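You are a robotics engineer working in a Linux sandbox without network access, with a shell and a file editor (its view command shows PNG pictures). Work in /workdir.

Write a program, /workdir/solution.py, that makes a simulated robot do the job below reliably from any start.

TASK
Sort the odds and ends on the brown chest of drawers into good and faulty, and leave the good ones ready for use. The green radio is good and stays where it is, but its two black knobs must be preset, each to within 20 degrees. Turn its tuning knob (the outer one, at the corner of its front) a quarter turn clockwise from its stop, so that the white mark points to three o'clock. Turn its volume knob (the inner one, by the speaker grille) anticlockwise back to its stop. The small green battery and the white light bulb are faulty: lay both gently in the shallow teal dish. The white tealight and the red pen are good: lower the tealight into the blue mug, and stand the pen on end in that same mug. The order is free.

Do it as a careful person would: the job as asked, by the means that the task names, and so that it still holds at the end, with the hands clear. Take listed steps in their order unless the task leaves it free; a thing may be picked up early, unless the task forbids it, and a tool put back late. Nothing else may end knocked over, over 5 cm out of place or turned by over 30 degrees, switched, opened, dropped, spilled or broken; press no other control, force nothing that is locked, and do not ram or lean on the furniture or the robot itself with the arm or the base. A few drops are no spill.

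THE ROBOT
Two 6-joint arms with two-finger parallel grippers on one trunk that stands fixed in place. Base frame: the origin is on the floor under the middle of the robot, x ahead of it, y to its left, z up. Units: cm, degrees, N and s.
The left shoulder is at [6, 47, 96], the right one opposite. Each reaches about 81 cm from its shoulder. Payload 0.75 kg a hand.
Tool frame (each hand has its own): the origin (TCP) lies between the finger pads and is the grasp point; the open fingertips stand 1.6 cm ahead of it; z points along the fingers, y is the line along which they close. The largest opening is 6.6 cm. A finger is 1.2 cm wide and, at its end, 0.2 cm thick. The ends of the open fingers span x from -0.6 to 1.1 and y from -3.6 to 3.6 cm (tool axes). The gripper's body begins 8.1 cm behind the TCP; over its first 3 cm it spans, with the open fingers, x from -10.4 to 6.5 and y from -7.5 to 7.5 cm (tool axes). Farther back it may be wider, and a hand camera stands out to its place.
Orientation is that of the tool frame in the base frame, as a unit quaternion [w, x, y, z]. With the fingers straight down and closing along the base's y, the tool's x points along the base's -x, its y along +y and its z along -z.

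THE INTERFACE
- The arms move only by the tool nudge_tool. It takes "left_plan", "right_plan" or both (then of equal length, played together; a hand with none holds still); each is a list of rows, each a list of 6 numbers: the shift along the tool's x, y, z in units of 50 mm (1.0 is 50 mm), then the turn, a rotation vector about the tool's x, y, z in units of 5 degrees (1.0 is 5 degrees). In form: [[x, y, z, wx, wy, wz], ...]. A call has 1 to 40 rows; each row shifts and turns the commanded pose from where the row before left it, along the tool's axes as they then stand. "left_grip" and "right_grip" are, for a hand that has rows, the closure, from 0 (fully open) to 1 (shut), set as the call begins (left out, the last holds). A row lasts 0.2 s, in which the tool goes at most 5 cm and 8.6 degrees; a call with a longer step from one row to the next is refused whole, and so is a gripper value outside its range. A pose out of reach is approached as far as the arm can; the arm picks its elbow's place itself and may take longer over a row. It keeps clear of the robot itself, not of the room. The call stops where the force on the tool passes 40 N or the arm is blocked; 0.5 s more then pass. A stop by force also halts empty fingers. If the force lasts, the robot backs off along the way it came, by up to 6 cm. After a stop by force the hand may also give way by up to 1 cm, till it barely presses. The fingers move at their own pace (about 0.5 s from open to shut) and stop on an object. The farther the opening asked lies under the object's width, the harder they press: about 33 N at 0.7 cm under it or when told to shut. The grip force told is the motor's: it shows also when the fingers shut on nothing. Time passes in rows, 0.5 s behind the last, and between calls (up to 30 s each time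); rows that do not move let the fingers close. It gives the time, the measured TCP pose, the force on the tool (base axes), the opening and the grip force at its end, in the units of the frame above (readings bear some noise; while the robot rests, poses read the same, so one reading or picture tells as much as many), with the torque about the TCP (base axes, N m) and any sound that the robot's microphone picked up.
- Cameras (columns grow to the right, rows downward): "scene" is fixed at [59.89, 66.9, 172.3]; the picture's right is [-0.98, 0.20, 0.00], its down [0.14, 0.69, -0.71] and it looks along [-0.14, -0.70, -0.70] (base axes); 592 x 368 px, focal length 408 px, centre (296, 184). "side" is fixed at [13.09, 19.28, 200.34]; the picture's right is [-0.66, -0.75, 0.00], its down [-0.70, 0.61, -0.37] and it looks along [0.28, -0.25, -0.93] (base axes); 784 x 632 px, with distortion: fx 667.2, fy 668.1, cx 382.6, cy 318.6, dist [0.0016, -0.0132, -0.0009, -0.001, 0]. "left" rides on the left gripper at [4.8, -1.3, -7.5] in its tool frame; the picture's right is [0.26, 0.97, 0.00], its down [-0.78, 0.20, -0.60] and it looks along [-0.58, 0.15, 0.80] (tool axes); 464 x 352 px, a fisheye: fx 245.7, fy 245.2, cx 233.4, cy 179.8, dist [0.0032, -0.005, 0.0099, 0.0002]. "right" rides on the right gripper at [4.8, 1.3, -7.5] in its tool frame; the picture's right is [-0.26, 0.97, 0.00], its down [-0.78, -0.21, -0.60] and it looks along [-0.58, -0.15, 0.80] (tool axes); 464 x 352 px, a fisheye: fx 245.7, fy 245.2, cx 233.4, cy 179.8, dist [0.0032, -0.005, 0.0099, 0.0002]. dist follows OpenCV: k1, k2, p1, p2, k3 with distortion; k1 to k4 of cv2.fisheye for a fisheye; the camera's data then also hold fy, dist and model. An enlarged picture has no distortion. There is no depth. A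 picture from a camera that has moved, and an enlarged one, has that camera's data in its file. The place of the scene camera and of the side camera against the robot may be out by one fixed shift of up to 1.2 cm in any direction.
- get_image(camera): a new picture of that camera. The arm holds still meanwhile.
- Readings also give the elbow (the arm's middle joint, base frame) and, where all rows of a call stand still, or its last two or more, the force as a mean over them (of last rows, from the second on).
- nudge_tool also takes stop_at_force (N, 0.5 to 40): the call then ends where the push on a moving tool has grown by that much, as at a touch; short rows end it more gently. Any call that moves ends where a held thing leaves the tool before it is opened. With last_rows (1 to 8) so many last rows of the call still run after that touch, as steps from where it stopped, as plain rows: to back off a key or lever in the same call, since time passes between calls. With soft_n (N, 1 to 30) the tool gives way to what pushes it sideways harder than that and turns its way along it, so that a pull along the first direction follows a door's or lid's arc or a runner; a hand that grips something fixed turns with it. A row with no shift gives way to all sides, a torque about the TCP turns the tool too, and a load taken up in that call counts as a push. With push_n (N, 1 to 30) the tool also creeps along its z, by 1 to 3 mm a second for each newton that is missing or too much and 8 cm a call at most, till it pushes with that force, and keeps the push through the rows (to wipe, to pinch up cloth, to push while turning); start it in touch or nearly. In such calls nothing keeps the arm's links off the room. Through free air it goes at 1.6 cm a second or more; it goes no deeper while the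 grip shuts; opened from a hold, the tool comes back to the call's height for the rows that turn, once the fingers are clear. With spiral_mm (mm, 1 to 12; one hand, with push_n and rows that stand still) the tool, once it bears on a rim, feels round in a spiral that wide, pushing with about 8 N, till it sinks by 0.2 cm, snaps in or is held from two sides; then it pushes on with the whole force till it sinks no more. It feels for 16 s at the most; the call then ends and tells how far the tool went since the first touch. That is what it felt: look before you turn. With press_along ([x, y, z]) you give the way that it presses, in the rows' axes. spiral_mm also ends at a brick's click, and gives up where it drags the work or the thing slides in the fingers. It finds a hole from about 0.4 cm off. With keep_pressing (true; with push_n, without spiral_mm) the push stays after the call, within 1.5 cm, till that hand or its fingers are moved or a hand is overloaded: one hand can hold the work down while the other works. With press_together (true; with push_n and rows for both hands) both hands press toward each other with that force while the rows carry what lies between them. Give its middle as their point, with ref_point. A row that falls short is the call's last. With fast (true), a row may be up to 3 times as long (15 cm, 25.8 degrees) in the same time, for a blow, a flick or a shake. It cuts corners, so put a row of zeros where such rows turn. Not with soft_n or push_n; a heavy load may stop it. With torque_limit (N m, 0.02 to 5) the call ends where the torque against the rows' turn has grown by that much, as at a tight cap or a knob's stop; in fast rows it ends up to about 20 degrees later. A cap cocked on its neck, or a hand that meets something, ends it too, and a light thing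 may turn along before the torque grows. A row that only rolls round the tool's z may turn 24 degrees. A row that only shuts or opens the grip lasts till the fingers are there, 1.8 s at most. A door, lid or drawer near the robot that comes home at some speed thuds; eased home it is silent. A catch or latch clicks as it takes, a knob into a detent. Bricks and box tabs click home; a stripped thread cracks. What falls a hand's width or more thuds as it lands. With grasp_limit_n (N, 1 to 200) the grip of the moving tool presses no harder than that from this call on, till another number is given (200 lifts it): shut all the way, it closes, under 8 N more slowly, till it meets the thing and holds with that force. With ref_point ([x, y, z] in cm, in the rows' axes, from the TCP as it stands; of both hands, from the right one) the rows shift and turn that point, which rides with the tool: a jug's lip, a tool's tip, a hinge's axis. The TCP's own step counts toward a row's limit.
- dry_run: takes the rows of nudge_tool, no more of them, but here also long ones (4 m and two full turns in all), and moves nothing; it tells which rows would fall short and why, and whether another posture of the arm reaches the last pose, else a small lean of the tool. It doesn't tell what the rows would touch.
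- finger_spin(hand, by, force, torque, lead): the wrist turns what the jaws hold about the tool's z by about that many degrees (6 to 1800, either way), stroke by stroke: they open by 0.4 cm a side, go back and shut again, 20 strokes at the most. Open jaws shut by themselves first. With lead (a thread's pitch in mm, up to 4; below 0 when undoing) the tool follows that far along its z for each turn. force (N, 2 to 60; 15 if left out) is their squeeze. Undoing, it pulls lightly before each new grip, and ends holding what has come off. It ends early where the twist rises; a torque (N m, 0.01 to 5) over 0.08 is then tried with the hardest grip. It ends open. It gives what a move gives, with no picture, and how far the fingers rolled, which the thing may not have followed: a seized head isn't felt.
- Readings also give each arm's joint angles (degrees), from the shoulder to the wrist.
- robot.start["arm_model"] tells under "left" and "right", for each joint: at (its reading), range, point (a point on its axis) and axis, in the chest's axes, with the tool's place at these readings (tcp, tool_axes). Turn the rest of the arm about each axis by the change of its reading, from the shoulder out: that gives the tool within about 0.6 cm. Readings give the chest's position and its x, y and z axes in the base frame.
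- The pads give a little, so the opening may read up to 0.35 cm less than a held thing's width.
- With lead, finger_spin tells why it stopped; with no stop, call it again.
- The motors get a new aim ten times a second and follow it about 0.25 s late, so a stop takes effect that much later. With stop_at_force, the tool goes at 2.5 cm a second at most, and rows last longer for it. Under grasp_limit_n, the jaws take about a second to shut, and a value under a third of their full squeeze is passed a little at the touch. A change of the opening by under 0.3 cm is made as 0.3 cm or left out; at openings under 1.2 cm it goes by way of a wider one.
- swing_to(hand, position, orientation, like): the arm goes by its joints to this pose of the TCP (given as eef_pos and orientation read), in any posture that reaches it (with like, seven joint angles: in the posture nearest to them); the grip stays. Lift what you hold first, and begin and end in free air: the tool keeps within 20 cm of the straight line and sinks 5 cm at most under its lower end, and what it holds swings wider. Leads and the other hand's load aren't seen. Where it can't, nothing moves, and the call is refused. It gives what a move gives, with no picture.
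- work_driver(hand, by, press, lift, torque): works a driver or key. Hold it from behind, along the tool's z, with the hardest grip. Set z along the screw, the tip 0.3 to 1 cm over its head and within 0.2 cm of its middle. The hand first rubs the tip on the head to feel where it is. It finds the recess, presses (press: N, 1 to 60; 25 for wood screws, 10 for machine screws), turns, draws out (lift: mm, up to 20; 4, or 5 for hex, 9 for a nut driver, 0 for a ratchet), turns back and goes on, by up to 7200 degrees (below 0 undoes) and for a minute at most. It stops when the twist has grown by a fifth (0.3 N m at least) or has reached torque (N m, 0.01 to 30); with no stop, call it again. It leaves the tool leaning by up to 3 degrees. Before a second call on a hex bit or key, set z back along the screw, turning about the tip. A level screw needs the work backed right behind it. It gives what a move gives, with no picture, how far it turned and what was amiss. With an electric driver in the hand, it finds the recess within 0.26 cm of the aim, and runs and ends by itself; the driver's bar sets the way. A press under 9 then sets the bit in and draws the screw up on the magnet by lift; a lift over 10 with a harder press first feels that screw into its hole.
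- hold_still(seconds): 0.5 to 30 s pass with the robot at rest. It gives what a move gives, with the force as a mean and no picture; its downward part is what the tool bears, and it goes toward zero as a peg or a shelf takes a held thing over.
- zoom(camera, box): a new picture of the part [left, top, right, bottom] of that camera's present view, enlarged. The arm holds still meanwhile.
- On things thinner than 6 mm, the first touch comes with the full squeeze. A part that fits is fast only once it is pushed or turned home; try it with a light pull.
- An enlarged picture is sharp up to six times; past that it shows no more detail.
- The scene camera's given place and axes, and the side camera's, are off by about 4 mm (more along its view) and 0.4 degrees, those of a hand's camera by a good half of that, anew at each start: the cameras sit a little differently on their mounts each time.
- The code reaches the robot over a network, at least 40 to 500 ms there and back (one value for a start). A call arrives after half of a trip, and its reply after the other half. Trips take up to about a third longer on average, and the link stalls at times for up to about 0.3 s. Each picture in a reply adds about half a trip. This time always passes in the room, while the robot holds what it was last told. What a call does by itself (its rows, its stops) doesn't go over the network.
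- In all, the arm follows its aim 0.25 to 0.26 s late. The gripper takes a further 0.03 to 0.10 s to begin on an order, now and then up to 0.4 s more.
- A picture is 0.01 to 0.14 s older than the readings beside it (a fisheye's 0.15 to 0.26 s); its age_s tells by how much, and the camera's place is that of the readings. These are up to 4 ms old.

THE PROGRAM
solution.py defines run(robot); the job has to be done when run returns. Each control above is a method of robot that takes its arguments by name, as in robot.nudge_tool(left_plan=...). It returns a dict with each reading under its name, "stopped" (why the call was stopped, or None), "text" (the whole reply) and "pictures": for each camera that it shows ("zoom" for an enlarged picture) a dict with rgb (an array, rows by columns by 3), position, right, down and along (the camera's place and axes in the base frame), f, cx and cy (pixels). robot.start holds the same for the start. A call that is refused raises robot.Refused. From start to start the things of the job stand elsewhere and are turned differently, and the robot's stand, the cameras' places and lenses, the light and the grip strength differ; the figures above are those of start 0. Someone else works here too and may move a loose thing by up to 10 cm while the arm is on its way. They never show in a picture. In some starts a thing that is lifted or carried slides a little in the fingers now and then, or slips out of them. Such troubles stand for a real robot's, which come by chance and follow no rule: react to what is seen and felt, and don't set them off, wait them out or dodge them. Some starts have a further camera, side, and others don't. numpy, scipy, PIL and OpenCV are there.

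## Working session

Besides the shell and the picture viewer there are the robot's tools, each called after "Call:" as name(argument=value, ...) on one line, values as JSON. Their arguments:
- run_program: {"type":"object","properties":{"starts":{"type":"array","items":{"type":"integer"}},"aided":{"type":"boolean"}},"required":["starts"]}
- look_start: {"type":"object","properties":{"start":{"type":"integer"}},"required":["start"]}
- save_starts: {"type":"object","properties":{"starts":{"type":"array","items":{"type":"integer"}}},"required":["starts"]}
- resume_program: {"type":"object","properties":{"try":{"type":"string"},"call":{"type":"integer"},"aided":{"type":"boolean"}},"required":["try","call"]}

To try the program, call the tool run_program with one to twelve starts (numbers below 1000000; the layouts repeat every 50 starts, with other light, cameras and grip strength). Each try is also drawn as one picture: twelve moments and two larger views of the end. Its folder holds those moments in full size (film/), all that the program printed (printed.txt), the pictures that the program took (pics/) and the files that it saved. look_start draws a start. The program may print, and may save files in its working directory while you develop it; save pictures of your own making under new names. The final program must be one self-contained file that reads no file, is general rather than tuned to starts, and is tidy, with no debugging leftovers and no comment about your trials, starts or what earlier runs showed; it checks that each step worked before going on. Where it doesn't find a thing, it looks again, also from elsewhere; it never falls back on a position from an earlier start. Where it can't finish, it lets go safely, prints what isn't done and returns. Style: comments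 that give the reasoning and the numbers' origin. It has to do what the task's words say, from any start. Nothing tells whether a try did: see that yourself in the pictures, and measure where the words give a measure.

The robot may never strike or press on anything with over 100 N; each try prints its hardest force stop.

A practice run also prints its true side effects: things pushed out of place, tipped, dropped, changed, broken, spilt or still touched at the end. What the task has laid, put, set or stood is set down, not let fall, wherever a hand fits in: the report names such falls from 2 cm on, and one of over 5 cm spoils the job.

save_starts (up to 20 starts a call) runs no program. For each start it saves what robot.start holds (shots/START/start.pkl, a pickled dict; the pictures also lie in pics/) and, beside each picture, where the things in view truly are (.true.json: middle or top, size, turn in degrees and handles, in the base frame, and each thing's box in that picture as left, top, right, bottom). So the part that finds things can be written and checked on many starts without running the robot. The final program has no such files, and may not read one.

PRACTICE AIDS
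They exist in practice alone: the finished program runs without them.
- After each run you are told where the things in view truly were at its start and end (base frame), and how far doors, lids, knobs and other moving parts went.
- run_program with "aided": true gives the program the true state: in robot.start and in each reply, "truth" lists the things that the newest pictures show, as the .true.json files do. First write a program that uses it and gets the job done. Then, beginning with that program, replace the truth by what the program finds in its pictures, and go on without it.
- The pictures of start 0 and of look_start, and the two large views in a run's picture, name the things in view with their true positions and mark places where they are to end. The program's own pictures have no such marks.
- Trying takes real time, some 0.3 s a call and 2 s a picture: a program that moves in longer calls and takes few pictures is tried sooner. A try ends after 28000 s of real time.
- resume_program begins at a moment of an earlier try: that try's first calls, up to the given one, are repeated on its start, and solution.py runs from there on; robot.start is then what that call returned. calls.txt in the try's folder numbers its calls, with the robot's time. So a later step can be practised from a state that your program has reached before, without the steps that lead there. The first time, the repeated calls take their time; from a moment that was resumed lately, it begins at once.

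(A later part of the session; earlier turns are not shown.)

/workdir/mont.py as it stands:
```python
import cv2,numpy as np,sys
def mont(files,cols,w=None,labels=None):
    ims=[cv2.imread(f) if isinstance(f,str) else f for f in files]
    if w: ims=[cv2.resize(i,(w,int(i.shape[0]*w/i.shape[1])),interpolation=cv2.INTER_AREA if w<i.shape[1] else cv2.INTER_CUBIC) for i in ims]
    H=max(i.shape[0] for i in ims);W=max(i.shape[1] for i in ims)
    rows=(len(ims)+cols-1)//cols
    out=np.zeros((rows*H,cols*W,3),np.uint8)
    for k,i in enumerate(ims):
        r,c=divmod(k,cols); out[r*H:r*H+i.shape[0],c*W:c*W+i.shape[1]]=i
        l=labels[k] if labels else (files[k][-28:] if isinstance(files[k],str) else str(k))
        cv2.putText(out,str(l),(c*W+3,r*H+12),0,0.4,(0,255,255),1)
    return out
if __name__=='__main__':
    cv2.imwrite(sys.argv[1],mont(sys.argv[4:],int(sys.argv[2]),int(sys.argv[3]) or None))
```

View /workdir/v/a.png

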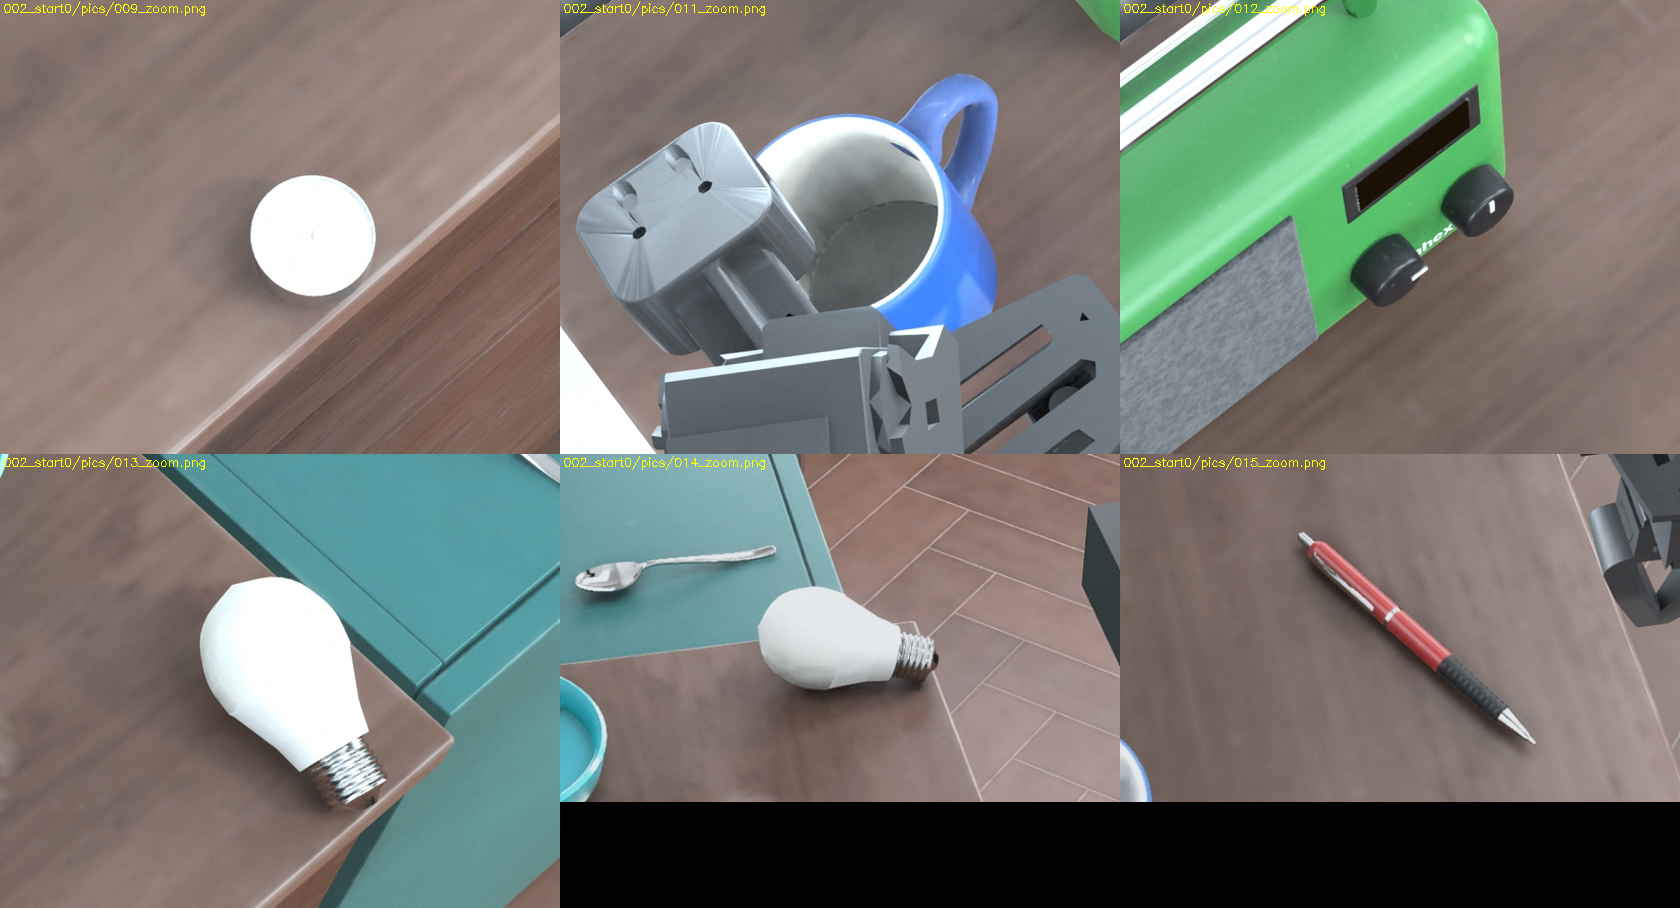

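View /workdir/v/b.png

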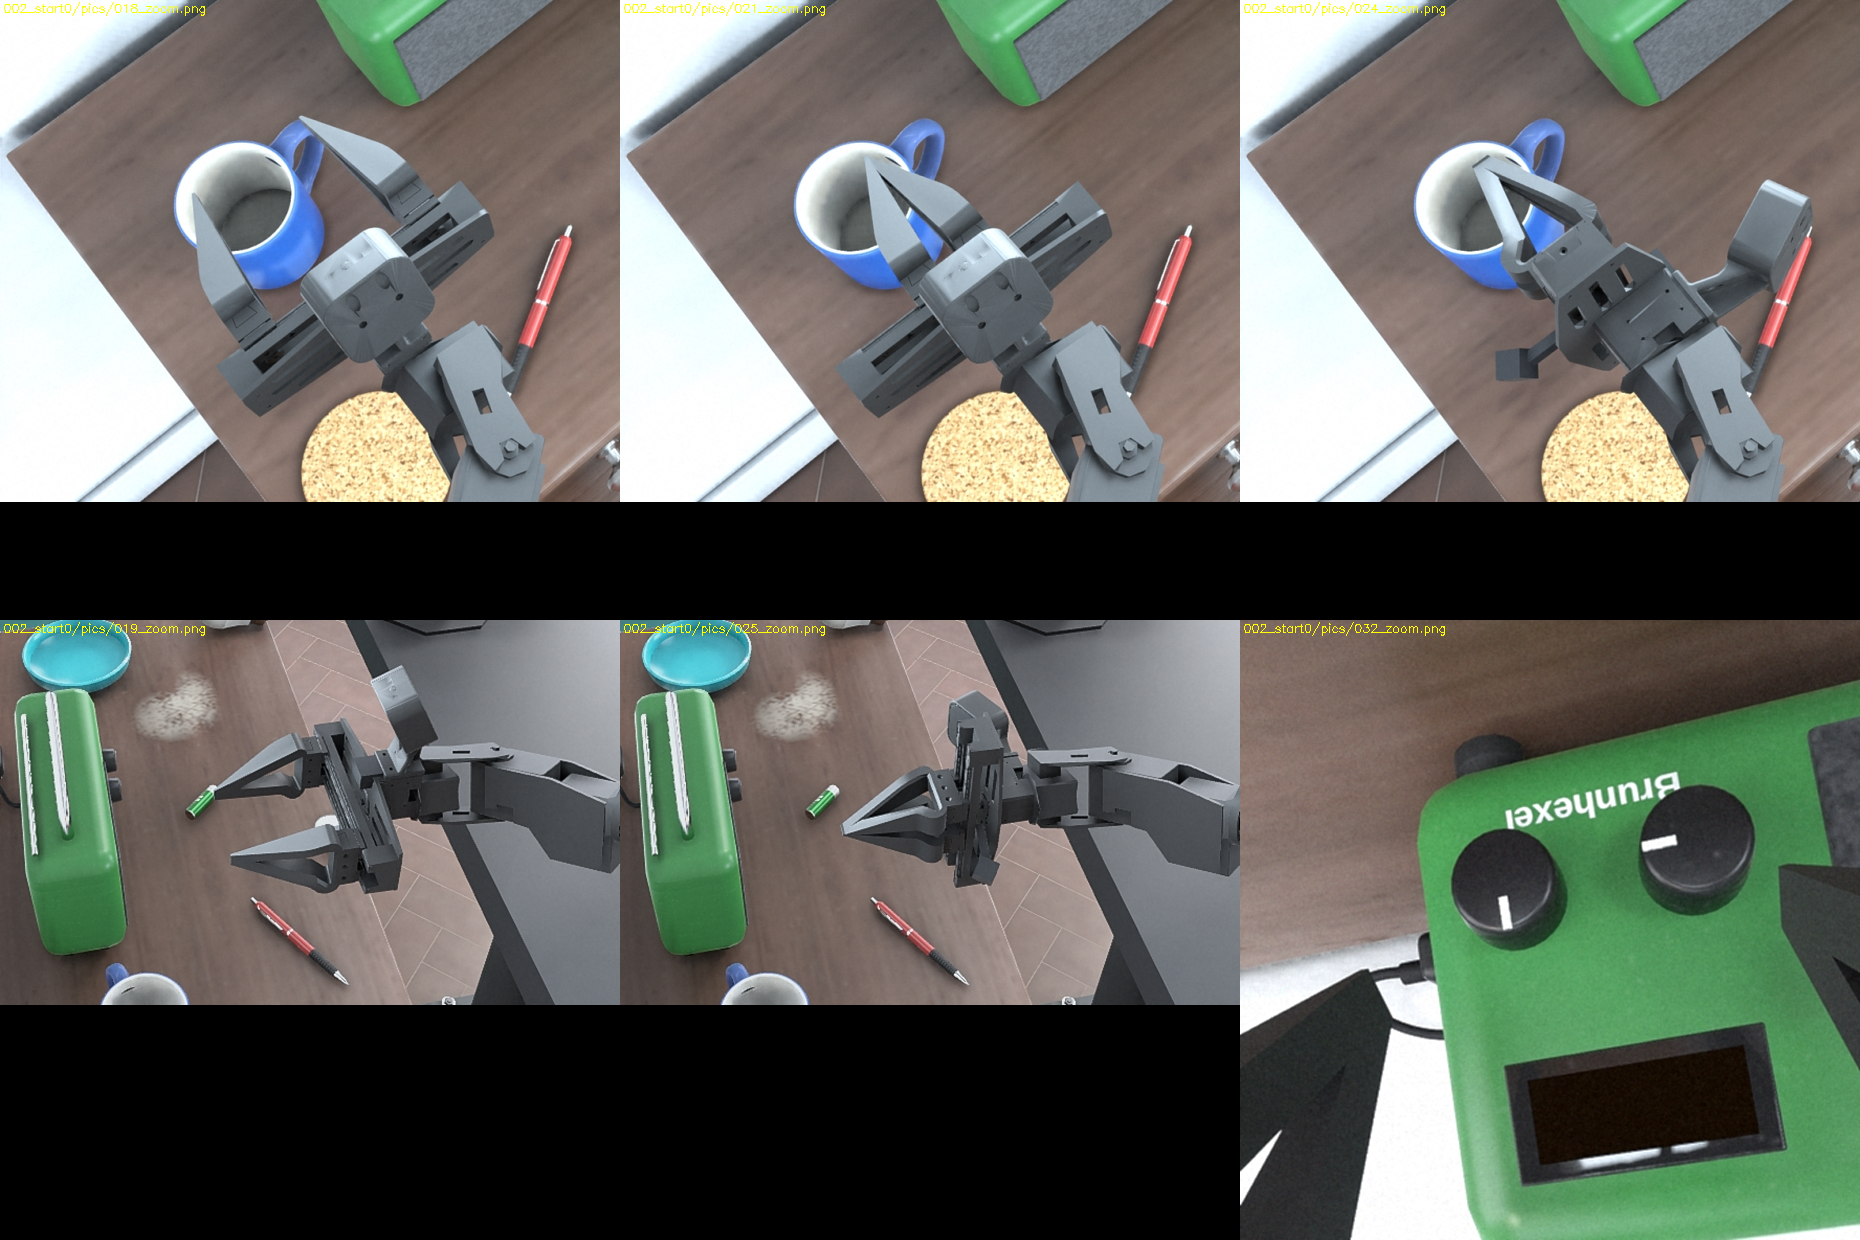

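```bash
cd /workdir; cat > util.py <<'E'
import numpy as np, cv2, pickle, glob, json
from scipy.spatial.transform import Rotation as Rot
from mont import mont
def pose(r,h):
    q=r[h+'_orientation']; return np.array(r[h+'_eef_pos']),Rot.from_quat([q[1],q[2],q[3],q[0]]).as_matrix()
def project(pic,P):
    d=np.asarray(P,float)-pic['position']; x=d@pic['right'];y=d@pic['down'];z=d@pic['along']
    m=pic.get('model')
    if m=='fisheye':
        r=np.hypot(x,y);t=np.arctan2(r,z);k=pic['dist'];t2=t*t
        s=t*(1+t2*(k[0]+t2*(k[1]+t2*(k[2]+t2*k[3]))))/np.maximum(r,1e-9);a,b=x*s,y*s
    else:
        a,b=x/z,y/z
        if m=='radial':
            k1,k2,p1,p2,k3=pic['dist'];r2=a*a+b*b;s=1+r2*(k1+r2*(k2+r2*k3))
            a,b=a*s+2*p1*a*b+p2*(r2+2*a*a),b*s+p1*(r2+2*b*b)+2*p2*a*b
    return np.stack([pic['cx']+pic['f']*a,pic['cy']+pic.get('fy',pic['f'])*b],-1)
def ortho(pic,o,u,v,ur,vr,s=30,grid=True):
    U,V=np.meshgrid(np.arange(ur[0],ur[1],1/s),np.arange(vr[0],vr[1],1/s))
    uv=project(pic,np.asarray(o)+U[...,None]*np.asarray(u)+V[...,None]*np.asarray(v)).astype(np.float32)
    im=cv2.remap(np.ascontiguousarray(pic['rgb'][...,::-1]),uv[...,0],uv[...,1],cv2.INTER_CUBIC)
    if grid:
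        o=im.copy()
        for a in range(int(np.ceil(ur[0])),int(ur[1])+1):
            x=int((a-ur[0])*s);cv2.line(o,(x,0),(x,9999),(0,255,255),1);cv2.putText(im,str(a),(x,22),0,.35,(0,0,255))
        for a in range(int(np.ceil(vr[0])),int(vr[1])+1):
            y=int((a-vr[0])*s);cv2.line(o,(0,y),(9999,y),(0,255,255),1);cv2.putText(im,str(a),(0,y),0,.35,(0,0,255))
        im=cv2.addWeighted(im,.75,o,.25,0)
    return im
E
cat > t1.py <<'E'
from util import *
L=pickle.load(open('runs/002_start0/log.pkl','rb'))
ims=[]
for mv,z,ax in((14,15,1),(17,18,1),(19,20,0)):
    p,R=pose(L[mv][3],'left'); pic=L[z][3]['pictures']['zoom']
    ims.append(ortho(pic,p,R[:,ax],R[:,2],(-12,9),(-22,4),30))
cv2.imwrite('v/a.png',mont(ims,3))
E
python3 t1.py
```

```text
(no output)
```

View /workdir/v/a.png

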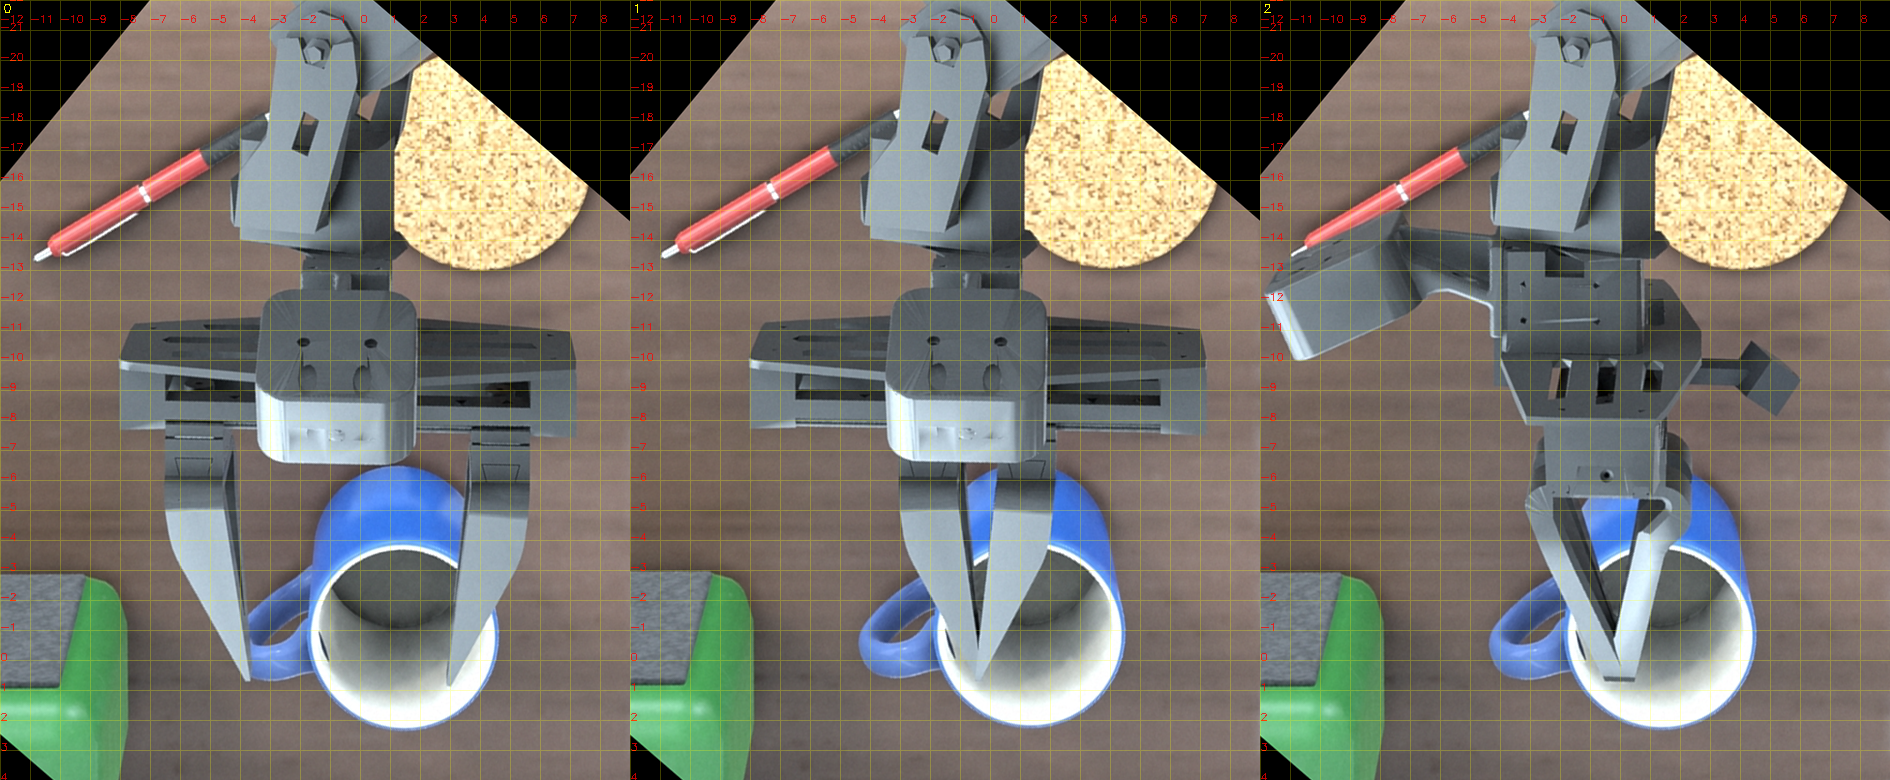

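```bash
cd /workdir; cat > pnp.py <<'E'
from util import *
from scipy.optimize import least_squares
A=np.linspace(0,2*np.pi,48,endpoint=False)
def rev(c,ax,prof):
    ax=np.array(ax,float);u=np.cross(ax,[0.3,0.5,0.8]);u/=np.linalg.norm(u);v=np.cross(ax,u)
    return np.concatenate([np.array(c)+ax*s+r*(np.cos(A)[:,None]*u+np.sin(A)[:,None]*v) for s,r in prof])
def model(t):
    n=t['name'];c=t.get('centre')
    if c is None: return None
    y=np.radians(t.get('yaw',0));d=[np.cos(y),np.sin(y),0]
    if n=='tealight': return rev([c[0],c[1],86],[0,0,1],[(0,1.9),(1.5,1.9)])
    if n=='coaster': return rev([c[0],c[1],86],[0,0,1],[(0,5),(.6,5)])
    if n=='teal dish': return rev([c[0],c[1],86],[0,0,1],[(0.3,5.5),(3.0,7.1)])
    if n=='aa battery': return rev(c,d,[(-2.45,.7),(2.45,.7)])
    if n=='pen': return rev(c,d,[(-7.1,.15),(7.1,.15)])
    if 'knob' in n: return rev(t['pivot'],[-1,0,0],[(0,1.35),(1.6,1.35)])
def moved(pic,x,tcp):
    R=Rot.from_rotvec(np.radians(x[3:])).as_matrix();p=dict(pic)
    p['position']=tcp+x[:3]+R@(pic['position']-tcp)
    for k in('right','down','along'):p[k]=R@pic[k]
    return p
def fit(pic,things,tcp):
    H,W=pic['rgb'].shape[:2]
    M=[(model(t),np.array(t['box'],float),t['name']) for t in things if 'box' in t and model(t) is not None]
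    def res(x):
        p=moved(pic,x,tcp);o=[]
        for m,b,n in M:
            uv=project(p,m);o+=list(np.r_[uv.min(0),uv.max(0)]-b-[0,0,1,1])
        return np.r_[o,x[:3]/3,x[3:]/10]
    x=np.zeros(6)
    if len(M)<2: return None
    for fs in(8,3,1): x=least_squares(res,x,loss='cauchy',f_scale=fs).x
    r=res(x)[:-6]
    return x,int((abs(r)<1.5).sum()),len(r),r
if __name__=='__main__':
  for s in range(20):
    st=pickle.load(open(f'shots/{s}/start.pkl','rb'))
    for h in('left','right'):
        th=json.load(open(f'shots/{s}/pics/000_{h}.true.json'))['things']
        o=fit(st['pictures'][h],th,pose(st,h)[0])
        if o and o[1]>=11: print(s,h,np.round(o[0],1),o[1],o[2],st[h+'_joint angles'])
E
python3 pnp.py
```

```text
1 left [ 0.4  0.  -0.1 -1.   0.9 -2.5] 17 24 [59.5, 13.0, 0.0, 51.9, 0.0, 115.6, 59.5]
1 right [-0.4  1.9  0.6  0.9  0.2  1.7] 18 28 [60.7, 25.8, 0.0, 37.2, 0.0, 117.8, 60.6]
2 left [-0.2  0.5  1.1 -2.6  3.3 -2.4] 17 24 [59.6, 10.6, 0.0, 60.5, 0.1, 109.6, 59.5]
3 left [-1.   0.8 -0.3  0.8  1.  -0.5] 13 20 [60.3, 21.6, 0.0, 44.1, 0.2, 115.1, 60.3]
3 right [ 1.3 -0.7  0.3 -2.9  1.2  1.5] 17 24 [59.7, 9.4, 0.0, 62.2, 0.0, 109.0, 59.6]
4 left [ 0.1 -0.5 -0.4  1.  -0.4 -0.6] 13 20 [61.0, 30.2, 0.0, 29.7, 0.1, 120.9, 60.9]
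4 right [-0.1 -0.4 -0.3  2.5  0.9 -0. ] 19 28 [59.8, 11.4, 0.0, 59.4, -0.1, 109.7, 59.7]
5 left [-0.2 -0.5 -0.4 -0.6 -2.1 -2. ] 14 20 [60.3, 21.9, 0.0, 43.5, 0.1, 115.3, 60.3]
5 right [ 0.5  0.3 -0.8 -2.7  1.1  0.7] 15 24 [59.8, 13.6, 0.0, 56.1, 0.1, 110.9, 59.7]
6 right [ 2.1  2.5  1.3 -2.8  5.3 -4.6] 17 28 [59.9, 15.2, 0.0, 53.9, 0.0, 111.5, 59.8]
7 left [-0.3 -1.2 -1.5  3.8 -5.4  2.8] 15 24 [59.6, 11.8, 0.0, 58.7, 0.0, 110.1, 59.5]
7 right [ 0.8  0.9 -1.2 -4.8 -4.9  0.7] 15 28 [60.2, 19.9, 0.0, 46.8, 0.2, 114.1, 60.1]
9 left [-0.7 -0.  -0.7  1.3 -4.   1.3] 13 24 [60.4, 22.5, 0.0, 42.6, 0.1, 115.6, 60.3]
9 right [-0.4  0.9 -1.5 -1.2 -5.9  0.7] 18 28 [59.5, 9.1, 0.0, 62.6, 0.2, 109.0, 59.5]
10 left [-0.  -0.8 -0.5 -1.1  0.6  0.6] 15 20 [60.5, 22.7, 0.0, 42.5, 0.0, 115.6, 60.4]
10 right [-2.1  1.9 -1.3 -0.7 -5.1 -1.1] 13 24 [49.8, 7.7, 0.0, 64.4, 0.1, 108.5, 49.7]
11 right [-1.4  1.9 -1.3  2.8  0.5 -3.2] 17 28 [50.1, 9.4, 0.0, 62.2, -0.1, 109.2, 50.0]
12 left [ 0.8  1.9  0.8 -0.6  3.3 -3.5] 13 20 [60.2, 19.7, 0.0, 47.0, 0.0, 114.0, 60.1]
12 right [ 0.8  1.3 -0.1 -2.   0.  -0.7] 19 28 [59.7, 10.9, 0.0, 60.2, 0.0, 109.5, 59.7]
13 right [ 0.2  0.9 -0.7 -2.1  1.5 -2.9] 15 24 [59.6, 9.1, 0.0, 62.6, 0.0, 108.9, 59.6]
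14 left [ 2.6  2.2  1.1 -0.5  2.4 -0.6] 11 16 [60.6, 25.3, 0.0, 37.9, 0.0, 117.5, 60.6]
14 right [ 1.1  0.3  0.1 -1.7 -1.2  4.6] 19 28 [50.0, 9.6, 0.0, 61.9, 0.2, 109.2, 49.8]
15 right [-1.2  3.5 -1.2 -1.3 -4.  -7.8] 12 24 [50.0, 8.7, 0.0, 63.1, 0.0, 108.9, 49.8]
16 left [ 0.  -0.4 -1.   3.2 -2.8 -0.2] 15 20 [60.6, 24.6, 0.0, 39.2, 0.0, 116.9, 60.5]
16 right [ 0.3  1.8 -1.7 -3.6 -6.6 -0.9] 14 24 [50.1, 9.0, 0.0, 62.6, 0.1, 108.9, 50.0]
17 right [-3.8  1.1 -4.7  4.5 -8.2 -4.5] 16 28 [49.8, 6.2, 0.0, 66.3, -0.1, 107.9, 49.7]
18 left [ 1.5  1.   1.4 -3.2  4.4 -1. ] 14 24 [60.9, 29.4, 0.0, 31.0, 0.0, 120.4, 60.9]
18 right [-0.  -0.2 -0.5 -0.3  1.9 -1.1] 14 28 [49.4, 2.8, 0.0, 70.6, -0.1, 107.1, 49.3]
19 left [-3.4  1.5 -0.3 -3.9 -5.2  1. ] 11 20 [60.9, 28.5, 0.0, 32.6, 0.0, 119.6, 60.9]
```

```bash
cd /workdir; cat > base0.py <<'E'
import numpy as np, pickle, time, cv2
from scipy.spatial.transform import Rotation as Rot
LOG=[]
DOWN=np.diag([-1.,1,-1])
def rot(v): return Rot.from_rotvec(v,degrees=True).as_matrix()
def rvec(R): return Rot.from_matrix(R).as_rotvec(degrees=True)
def pose(r,h):
    q=r[h+'_orientation']; return np.array(r[h+'_eef_pos']),Rot.from_quat([q[1],q[2],q[3],q[0]]).as_matrix()
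def aim(az,lean,yaw):
    a=np.radians(az); return rot(lean*np.array([np.sin(a),-np.cos(a),0]))@rot([0,0,yaw])@DOWN
def rows(p0,R0,p1,R1,step=3,ang=7):
    rv=rvec(R0.T@R1)
    n=int(max(1,np.ceil(np.linalg.norm(p1-p0)/step),np.ceil(np.linalg.norm(rv)/ang)))
    out=[];R=R0
    for k in range(n):
        out.append(list(R.T@(p1-p0)/n/5)+list(rv/n/5)); R=R@rot(rv/n)
    return [[float(x) for x in o] for o in out]
class X:
    def __init__(s,robot):
        s.robot=robot; s.r=robot.start; LOG.append(('start','',{},s.r)); s.cmd={h:pose(s.r,h) for h in('left','right')}
        s.truth={t['name']:t for t in s.r.get('truth',[]) if 'centre' in t}
        s.tops={t['name']:t for t in s.r.get('truth',[]) if 'top' in t}
    def call(s,name,tag='',**k):
        r=getattr(s.robot,name)(**k); LOG.append((name,tag,k,r))
        if 'left_eef_pos' in r: s.r=r
        return r
    def go(s,h,p,R=None,tag='',step=3,**k):
        p=np.array(p,float); R=s.cmd[h][1] if R is None else R
        if 'grip' in k: k[h+'_grip']=k.pop('grip')
        r=s.call('nudge_tool',tag,**{h+'_plan':rows(*s.cmd[h],p,R,step)},**k); s.cmd[h]=(p,R)
        s.show(h,tag)
        if r['stopped']: print('    STOP',r['stopped'],'|',[l for l in r['text'].split('\n') if not l.startswith(('left_','right_','chest','time'))])
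        return r
    def show(s,h,tag):
        r=s.r;pm,Rm=pose(r,h);p,R=s.cmd[h]
        print(len(LOG)-1,tag,'at',np.round(pm,2),'err',np.round(pm-p,2),np.round(rvec(Rm@R.T),1),'F',r[h+'_ft_force'],'w',r[h+'_width'],r[h+'_grasp_force'],'t',r['time_s'])
    def at(s,h): return pose(s.r,h)[0]
    def pic(s,c,tag=''): return s.call('get_image',tag,camera=c)
    def zoomat(s,cam,P,half,tag=''):
        pic=s.robot.start['pictures'][cam];d=np.array(P)-pic['position']; z=d@pic['along']
        u,v=pic['cx']+pic['f']*(d@pic['right'])/z, pic['cy']+pic['f']*(d@pic['down'])/z
        try: return s.call('zoom',tag,camera=cam,box=[int(u-half),int(v-half),int(u+half),int(v+half)])
        except s.robot.Refused as e: print('refused',e)
def run(robot):
    try: main(X(robot))
    finally: pickle.dump(LOG,open('log.pkl','wb'))
E
cat > e2.py <<'E'
def main(x):
    h='left'
    T=np.array(x.truth['tealight']['centre']); M=np.array(x.tops['mug']['top'])
    R=aim(-59,10,-59)
    x.go(h,[38,5,110],R,'over')
    P=np.array([40,2.,92])
    x.go(h,P,R,'low'); x.pic(h)
    for i in range(4):
        x.go(h,x.cmd[h][0]+(P-x.at(h)),R,'fix')
    x.pic(h)
    x.go(h,x.cmd[h][0]+[0,0,-2.5],R,'dn',grip=0.5)
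    for i in range(10):
        x.go(h,x.cmd[h][0]+[0,0,-.4],R,'step')
    x.pic(h)
    x.go(h,P,R,'up')
    x.go(h,P+[0,0,-1.5],R,'pre')
    r=x.go(h,P+[0,0,-7],R,'touch',step=.3,stop_at_force=6)
    x.cmd[h]=(x.at(h),R)
    x.go(h,x.cmd[h][0],R,'rest')
    x.go(h,x.cmd[h][0]+[0,0,4],R,'up',grip=0)
    x.go(h,T+[0,0,5],R,'over t'); x.pic(h)
    x.go(h,T+[0,0,3],R,'over t'); x.pic(h)
    x.go(h,T+[0,0,1.6],R,'at t'); x.pic(h)
    x.go(h,x.cmd[h][0],R,'grip',grip=1,grasp_limit_n=15); x.pic(h)
    x.go(h,T+[0,0,5],R,'lift'); x.pic(h)
    x.go(h,T+[4,0,15],R,'lift')
    R=aim(-25,10,-25)
    x.go(h,[M[0],M[1],101],R,'over mug'); x.pic(h); x.zoomat('side',[M[0],M[1],97],60); x.zoomat('scene',[M[0],M[1],97],45)
    x.go(h,[M[0],M[1],98],R,'over mug'); x.pic(h)
    for i in range(9):
        x.go(h,x.cmd[h][0]+[0,0,-.5],R,'step')
    x.pic(h); x.zoomat('scene',[M[0],M[1],97],45)
    x.go(h,x.cmd[h][0]+[0,0,1.5],R,'back')
    x.go(h,x.cmd[h][0],R,'open',grip=0.33); x.pic(h)
    x.go(h,x.cmd[h][0]+[0,0,8],R,'up'); x.pic(h)
    x.go(h,[40,35,112],R,'away'); x.zoomat('side',[M[0],M[1],92],50)
E
cat base0.py e2.py > solution.py
```

```text
(no output)
```

Call:
run_program(starts=[0], aided=true)

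```text
start 0: the program ran to its end; ended at 83 s after 60 calls; force stops 0; side effects: none; picture: runs/003_start0/film.png
truly, at the start (base frame, cm): radio tuning knob middle [58.1, -12.9, 91.6], turned to 0.0 degrees (shut 0.0, open 270.0); radio volume knob middle [58.1, -8.2, 91.6], turned to 90.0 degrees (shut 0.0, open 270.0); aa battery middle [48.0, -8.8, 86.7], turned 43.0 degrees; teal dish middle [59.8, -36.8, 87.6], turned -151.0 degrees; light bulb middle [37.7, -42.0, 88.9], turned -11.0 degrees; tealight middle [34.6, -1.3, 86.8], turned -85.0 degrees; mug middle [59.2, 20.4, 90.7], turned -72.0 degrees; pen middle [41.9, 11.9, 86.5], turned 121.0 degrees; mug top [58.7, 22.1, 86.7], turned -72.0 degrees; coaster middle [41.0, 26.0, 86.3], turned 0.0 degrees; teaspoon middle [45.0, -63.0, 80.7], turned 10.0 degrees
truly, at the end (base frame, cm): radio tuning knob middle [58.1, -12.9, 91.6], turned to 0.0 degrees (shut 0.0, open 270.0); radio volume knob middle [58.1, -8.2, 91.6], turned to 90.0 degrees (shut 0.0, open 270.0); aa battery middle [48.0, -8.8, 86.7], turned 43.0 degrees; teal dish middle [59.8, -36.8, 87.6], turned -151.0 degrees; light bulb middle [37.7, -42.0, 88.9], turned -11.0 degrees; tealight middle [37.7, -6.9, 86.8], turned -85.0 degrees; mug middle [58.7, 21.1, 90.7], turned -66.0 degrees; pen middle [41.9, 11.9, 86.5], turned 121.0 degrees; mug top [58.0, 22.8, 86.7], turned -66.0 degrees; coaster middle [41.0, 26.0, 86.3], turned 0.0 degrees; teaspoon middle [45.0, -63.0, 80.7], turned 10.0 degrees
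truly, parts that move: radio tuning knob turns from 0 (shut) to 270 (open) degrees: 0 at the start, 0 to 0 on the way, 0 at the end; radio volume knob turns from 0 (shut) to 270 (open) degrees: 90 at the start, 90 to 90 on the way, 90 at the end; top chest drawer slides from 0 (shut) to 333 (open) mm: 0 at the start, 0 to 0 on the way, 0 at the end; second chest drawer slides from 0 (shut) to 333 (open) mm: 0 at the start, 0 to 0 on the way, 0 at the end
   0.02] [ 0.9 -0.1 -0.4] F [2.7, -3.1, 0.9] w 3.3 0.0 t 33.5
25 up at [39.8   2.32 89.87] err [-0.15  0.18 -1.93] [ 2.6  1.  -0.3] F [-2.5, 2.9, -9.1] w 6.6 0.0 t 34.9
26 over t at [34.74 -1.17 90.16] err [ 0.14  0.13 -1.64] [ 2.5  0.7 -0.3] F [6.6, -10.5, -4.9] w 6.6 0.0 t 36.5
28 over t at [34.73 -1.22 89.21] err [ 0.13  0.08 -0.59] [ 1.9  0.2 -0.3] F [11.5, -17.8, 2.6] w 6.6 0.0 t 38.3
30 at t at [34.76 -1.35 88.57] err [ 0.16 -0.05  0.17] [ 1.2 -0.2 -0.3] F [7.8, -11.8, 3.6] w 6.6 0.0 t 40.1
32 grip at [34.72 -1.3  88.39] err [ 0.12  0.   -0.01] [ 1.2 -0.2 -0.3] F [0.7, -2.1, -0.3] w 0.0 21.2 t 44.9
34 lift at [34.55 -0.97 89.91] err [-0.05  0.33 -1.89] [ 2.9  0.9 -0.1] F [-2.3, 4.4, -9.4] w 0.0 21.3 t 46.9
36 lift at [ 38.29  -1.45 101.77] err [-0.31 -0.15 -0.03] [ 1.  -0.4 -0.2] F [-6.7, 9.3, -1.8] w 0.0 21.4 t 49.4
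37 over mug at [ 58.24  21.87 101.27] err [-0.46 -0.23  0.27] [ 0.4  0.  -0.5] F [-28.5, 13.4, -11.8] w 0.0 21.3 t 52.6
41 over mug at [58.55 21.83 96.06] err [-0.15 -0.27 -1.94] [ 1.6  1.9 -0.1] F [35.8, -17.4, 6.8] w 0.0 20.9 t 55.8
43 step at [58.55 21.83 95.69] err [-0.15 -0.27 -1.81] [ 1.6  1.8 -0.1] F [19.6, -9.1, 5.9] w 0.0 0.1 t 58.1
44 step at [58.55 21.84 95.01] err [-0.15 -0.26 -1.99] [ 1.6  2.  -0.2] F [21.0, -10.4, 7.2] w 0.0 0.1 t 59.4
45 step at [58.52 21.86 94.34] err [-0.18 -0.24 -2.16] [ 1.7  2.2 -0.1] F [21.9, -11.4, 6.0] w 0.0 0.0 t 60.5
46 step at [58.49 21.87 93.48] err [-0.21 -0.23 -2.52] [ 1.8  2.4 -0.1] F [25.5, -11.4, 5.3] w 0.0 0.1 t 61.7
47 step at [58.48 21.88 93.08] err [-0.22 -0.22 -2.42] [ 1.8  2.4 -0.1] F [24.0, -12.8, 5.9] w 0.0 0.2 t 62.9
48 step at [58.42 21.93 92.31] err [-0.28 -0.17 -2.69] [ 1.8  2.5 -0.1] F [29.8, -14.3, 5.3] w 0.0 0.0 t 64.1
49 step at [58.43 21.88 91.91] err [-0.27 -0.22 -2.59] [ 1.7  2.6 -0.2] F [30.5, -13.0, 6.6] w 0.0 0.0 t 65.5
50 step at [58.5  21.9  91.69] err [-0.2  -0.2  -2.31] [ 1.6  2.3 -0.2] F [27.8, -13.1, 7.2] w 0.0 0.0 t 66.6
51 step at [58.51 21.9  91.65] err [-0.19 -0.2  -1.85] [ 1.3  1.8 -0.1] F [28.6, -13.8, 9.6] w 0.0 0.0 t 67.8
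54 back at [58.27 22.03 92.46] err [-0.43 -0.07 -2.54] [ 1.7  2.5 -0.1] F [-14.8, 8.4, -7.4] w 0.0 0.0 t 70.3
55 open at [58.37 22.04 92.68] err [-0.33 -0.06 -2.32] [ 1.7  2.1 -0.1] F [1.6, 0.7, -3.3] w 1.72 0.1 t 76.3
57 up at [ 58.53  21.85 100.79] err [-0.17 -0.25 -2.21] [1.2 1.2 0. ] F [-10.6, 6.3, -1.2] w 4.38 0.1 t 78.8
59 away at [ 40.43  34.28 109.92] err [ 0.43 -0.72 -2.08] [ 1.5  1.6 -0.1] F [14.8, -6.8, 7.0] w 4.38 0.0 t 82.5
```

```bash
cd /workdir; head -32 runs/003_start0/printed.txt | cut -c1-220; P=runs/003_start0/pics; ls $P | grep png | tr '\n' ' '; python3 mont.py v/a.png 4 464 $(ls $P/*.png | grep -v 000_)
```

```text
1 over at [ 38.01   5.03 109.85] err [ 0.01  0.03 -0.15] [ 0.9 -0.2  0.3] F [-16.6, 21.6, -15.1] w 6.6 0.0 t 3.8
2 low at [40.2   1.99 92.36] err [ 0.2  -0.01  0.36] [ 0.6 -0.6  0. ] F [3.6, -4.9, 6.4] w 6.6 0.2 t 6.2
4 fix at [40.04  2.11 91.59] err [ 0.24  0.1  -0.05] [ 0.8 -0.5  0. ] F [7.1, -8.6, 5.5] w 6.6 0.0 t 8.1
5 fix at [39.86  2.16 91.54] err [ 0.1   0.26 -0.51] [ 1.1 -0.2 -0.1] F [-11.5, 16.1, -4.5] w 6.6 0.0 t 9.2
6 fix at [39.93  2.   92.19] err [ 0.03  0.26 -0.32] [ 0.9 -0.3 -0.2] F [-16.5, 21.8, -4.7] w 6.6 0.0 t 10.4
7 fix at [39.94  1.97 92.06] err [-0.03  0.23 -0.26] [ 1.1 -0.2 -0.2] F [-16.1, 21.9, -4.6] w 6.6 0.0 t 11.6
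9 dn at [40.11  1.72 90.17] err [ 0.14 -0.02  0.35] [ 0.3 -0.7 -0.1] F [3.3, -4.8, 6.4] w 3.3 0.1 t 13.9
10 step at [40.12  1.76 89.77] err [0.15 0.02 0.35] [ 0.3 -0.7 -0.1] F [3.9, -5.4, 7.4] w 3.3 0.0 t 15.1
11 step at [40.11  1.74 89.38] err [0.14 0.   0.36] [ 0.3 -0.7 -0.1] F [3.4, -5.1, 5.9] w 3.3 0.1 t 16.2
12 step at [40.12  1.72 88.95] err [ 0.15 -0.02  0.33] [ 0.3 -0.7 -0.1] F [2.7, -4.0, 5.4] w 3.3 0.0 t 17.4
13 step at [40.16  1.67 88.53] err [ 0.19 -0.07  0.31] [ 0.2 -0.8 -0.1] F [3.7, -5.7, 6.8] w 3.3 0.1 t 18.5
14 step at [40.1   1.77 88.07] err [0.13 0.03 0.25] [ 0.4 -0.7 -0.1] F [0.9, -0.8, 5.2] w 3.3 0.1 t 19.7
15 step at [40.11  1.71 87.79] err [ 0.14 -0.03  0.37] [ 0.2 -0.8 -0.1] F [3.6, -4.7, 6.3] w 3.3 0.1 t 20.9
16 step at [40.13  1.7  87.75] err [ 0.16 -0.04  0.73] [ 0.2 -0.8 -0.3] F [8.9, -11.5, 15.5] w 3.3 0.3 t 22.1
17 step at [40.14  1.7  87.75] err [ 0.17 -0.04  1.13] [ 0.1 -0.9 -0.4] F [7.0, -8.5, 18.8] w 3.3 0.3 t 23.2
18 step at [40.14  1.7  87.75] err [ 0.17 -0.04  1.53] [-0.3 -1.2 -0.3] F [6.3, -6.9, 21.6] w 3.31 0.6 t 24.4
19 step at [40.14  1.7  87.75] err [ 0.17 -0.04  1.93] [-0.4 -1.3 -0.4] F [2.9, -4.0, 24.2] w 3.31 0.1 t 25.5
21 up at [39.72  2.35 89.64] err [-0.28  0.35 -2.36] [ 2.4  1.  -0.2] F [-4.8, 4.4, -8.7] w 3.3 0.0 t 27.8
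22 pre at [39.97  2.06 89.42] err [-0.03  0.06 -1.08] [ 1.4  0.2 -0.2] F [11.3, -16.5, 2.2] w 3.3 0.0 t 28.9
23 touch at [39.95  2.14 87.8 ] err [-0.05  0.14  2.8 ] [ 0.8 -0.2 -0.3] F [-12.5, 16.2, -3.5] w 3.3 0.0 t 32.4
    STOP stopped in row 13 (left hand): the force on the tool changed by as much as was asked; the commanded pose now lies on the row's line, as far along as the tool got | ["left joints allow a turn about the tool's z o
24 rest at [39.95  2.14 87.82] err [0.   0.   0.02] [ 0.9 -0.1 -0.4] F [2.7, -3.1, 0.9] w 3.3 0.0 t 33.5
25 up at [39.8   2.32 89.87] err [-0.15  0.18 -1.93] [ 2.6  1.  -0.3] F [-2.5, 2.9, -9.1] w 6.6 0.0 t 34.9
26 over t at [34.74 -1.17 90.16] err [ 0.14  0.13 -1.64] [ 2.5  0.7 -0.3] F [6.6, -10.5, -4.9] w 6.6 0.0 t 36.5
28 over t at [34.73 -1.22 89.21] err [ 0.13  0.08 -0.59] [ 1.9  0.2 -0.3] F [11.5, -17.8, 2.6] w 6.6 0.0 t 38.3
30 at t at [34.76 -1.35 88.57] err [ 0.16 -0.05  0.17] [ 1.2 -0.2 -0.3] F [7.8, -11.8, 3.6] w 6.6 0.0 t 40.1
32 grip at [34.72 -1.3  88.39] err [ 0.12  0.   -0.01] [ 1.2 -0.2 -0.3] F [0.7, -2.1, -0.3] w 0.0 21.2 t 44.9
34 lift at [34.55 -0.97 89.91] err [-0.05  0.33 -1.89] [ 2.9  0.9 -0.1] F [-2.3, 4.4, -9.4] w 0.0 21.3 t 46.9
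36 lift at [ 38.29  -1.45 101.77] err [-0.31 -0.15 -0.03] [ 1.  -0.4 -0.2] F [-6.7, 9.3, -1.8] w 0.0 21.4 t 49.4
37 over mug at [ 58.24  21.87 101.27] err [-0.46 -0.23  0.27] [ 0.4  0.  -0.5] F [-28.5, 13.4, -11.8] w 0.0 21.3 t 52.6
41 over mug at [58.55 21.83 96.06] err [-0.15 -0.27 -1.94] [ 1.6  1.9 -0.1] F [35.8, -17.4, 6.8] w 0.0 20.9 t 55.8
43 step at [58.55 21.83 95.69] err [-0.15 -0.27 -1.81] [ 1.6  1.8 -0.1] F [19.6, -9.1, 5.9] w 0.0 0.1 t 58.1
000_left.png 000_right.png 000_scene.png 000_side.png 004_left.png 010_left.png 024_left.png 033_left.png 035_left.png 038_left.png 040_left.png 043_left.png 047_left.png 048_zoom.png 049_zoom.png 051_left.png 063_left.png 064_zoom.png 069_left.png 071_left.png 074_zoom.png 
```

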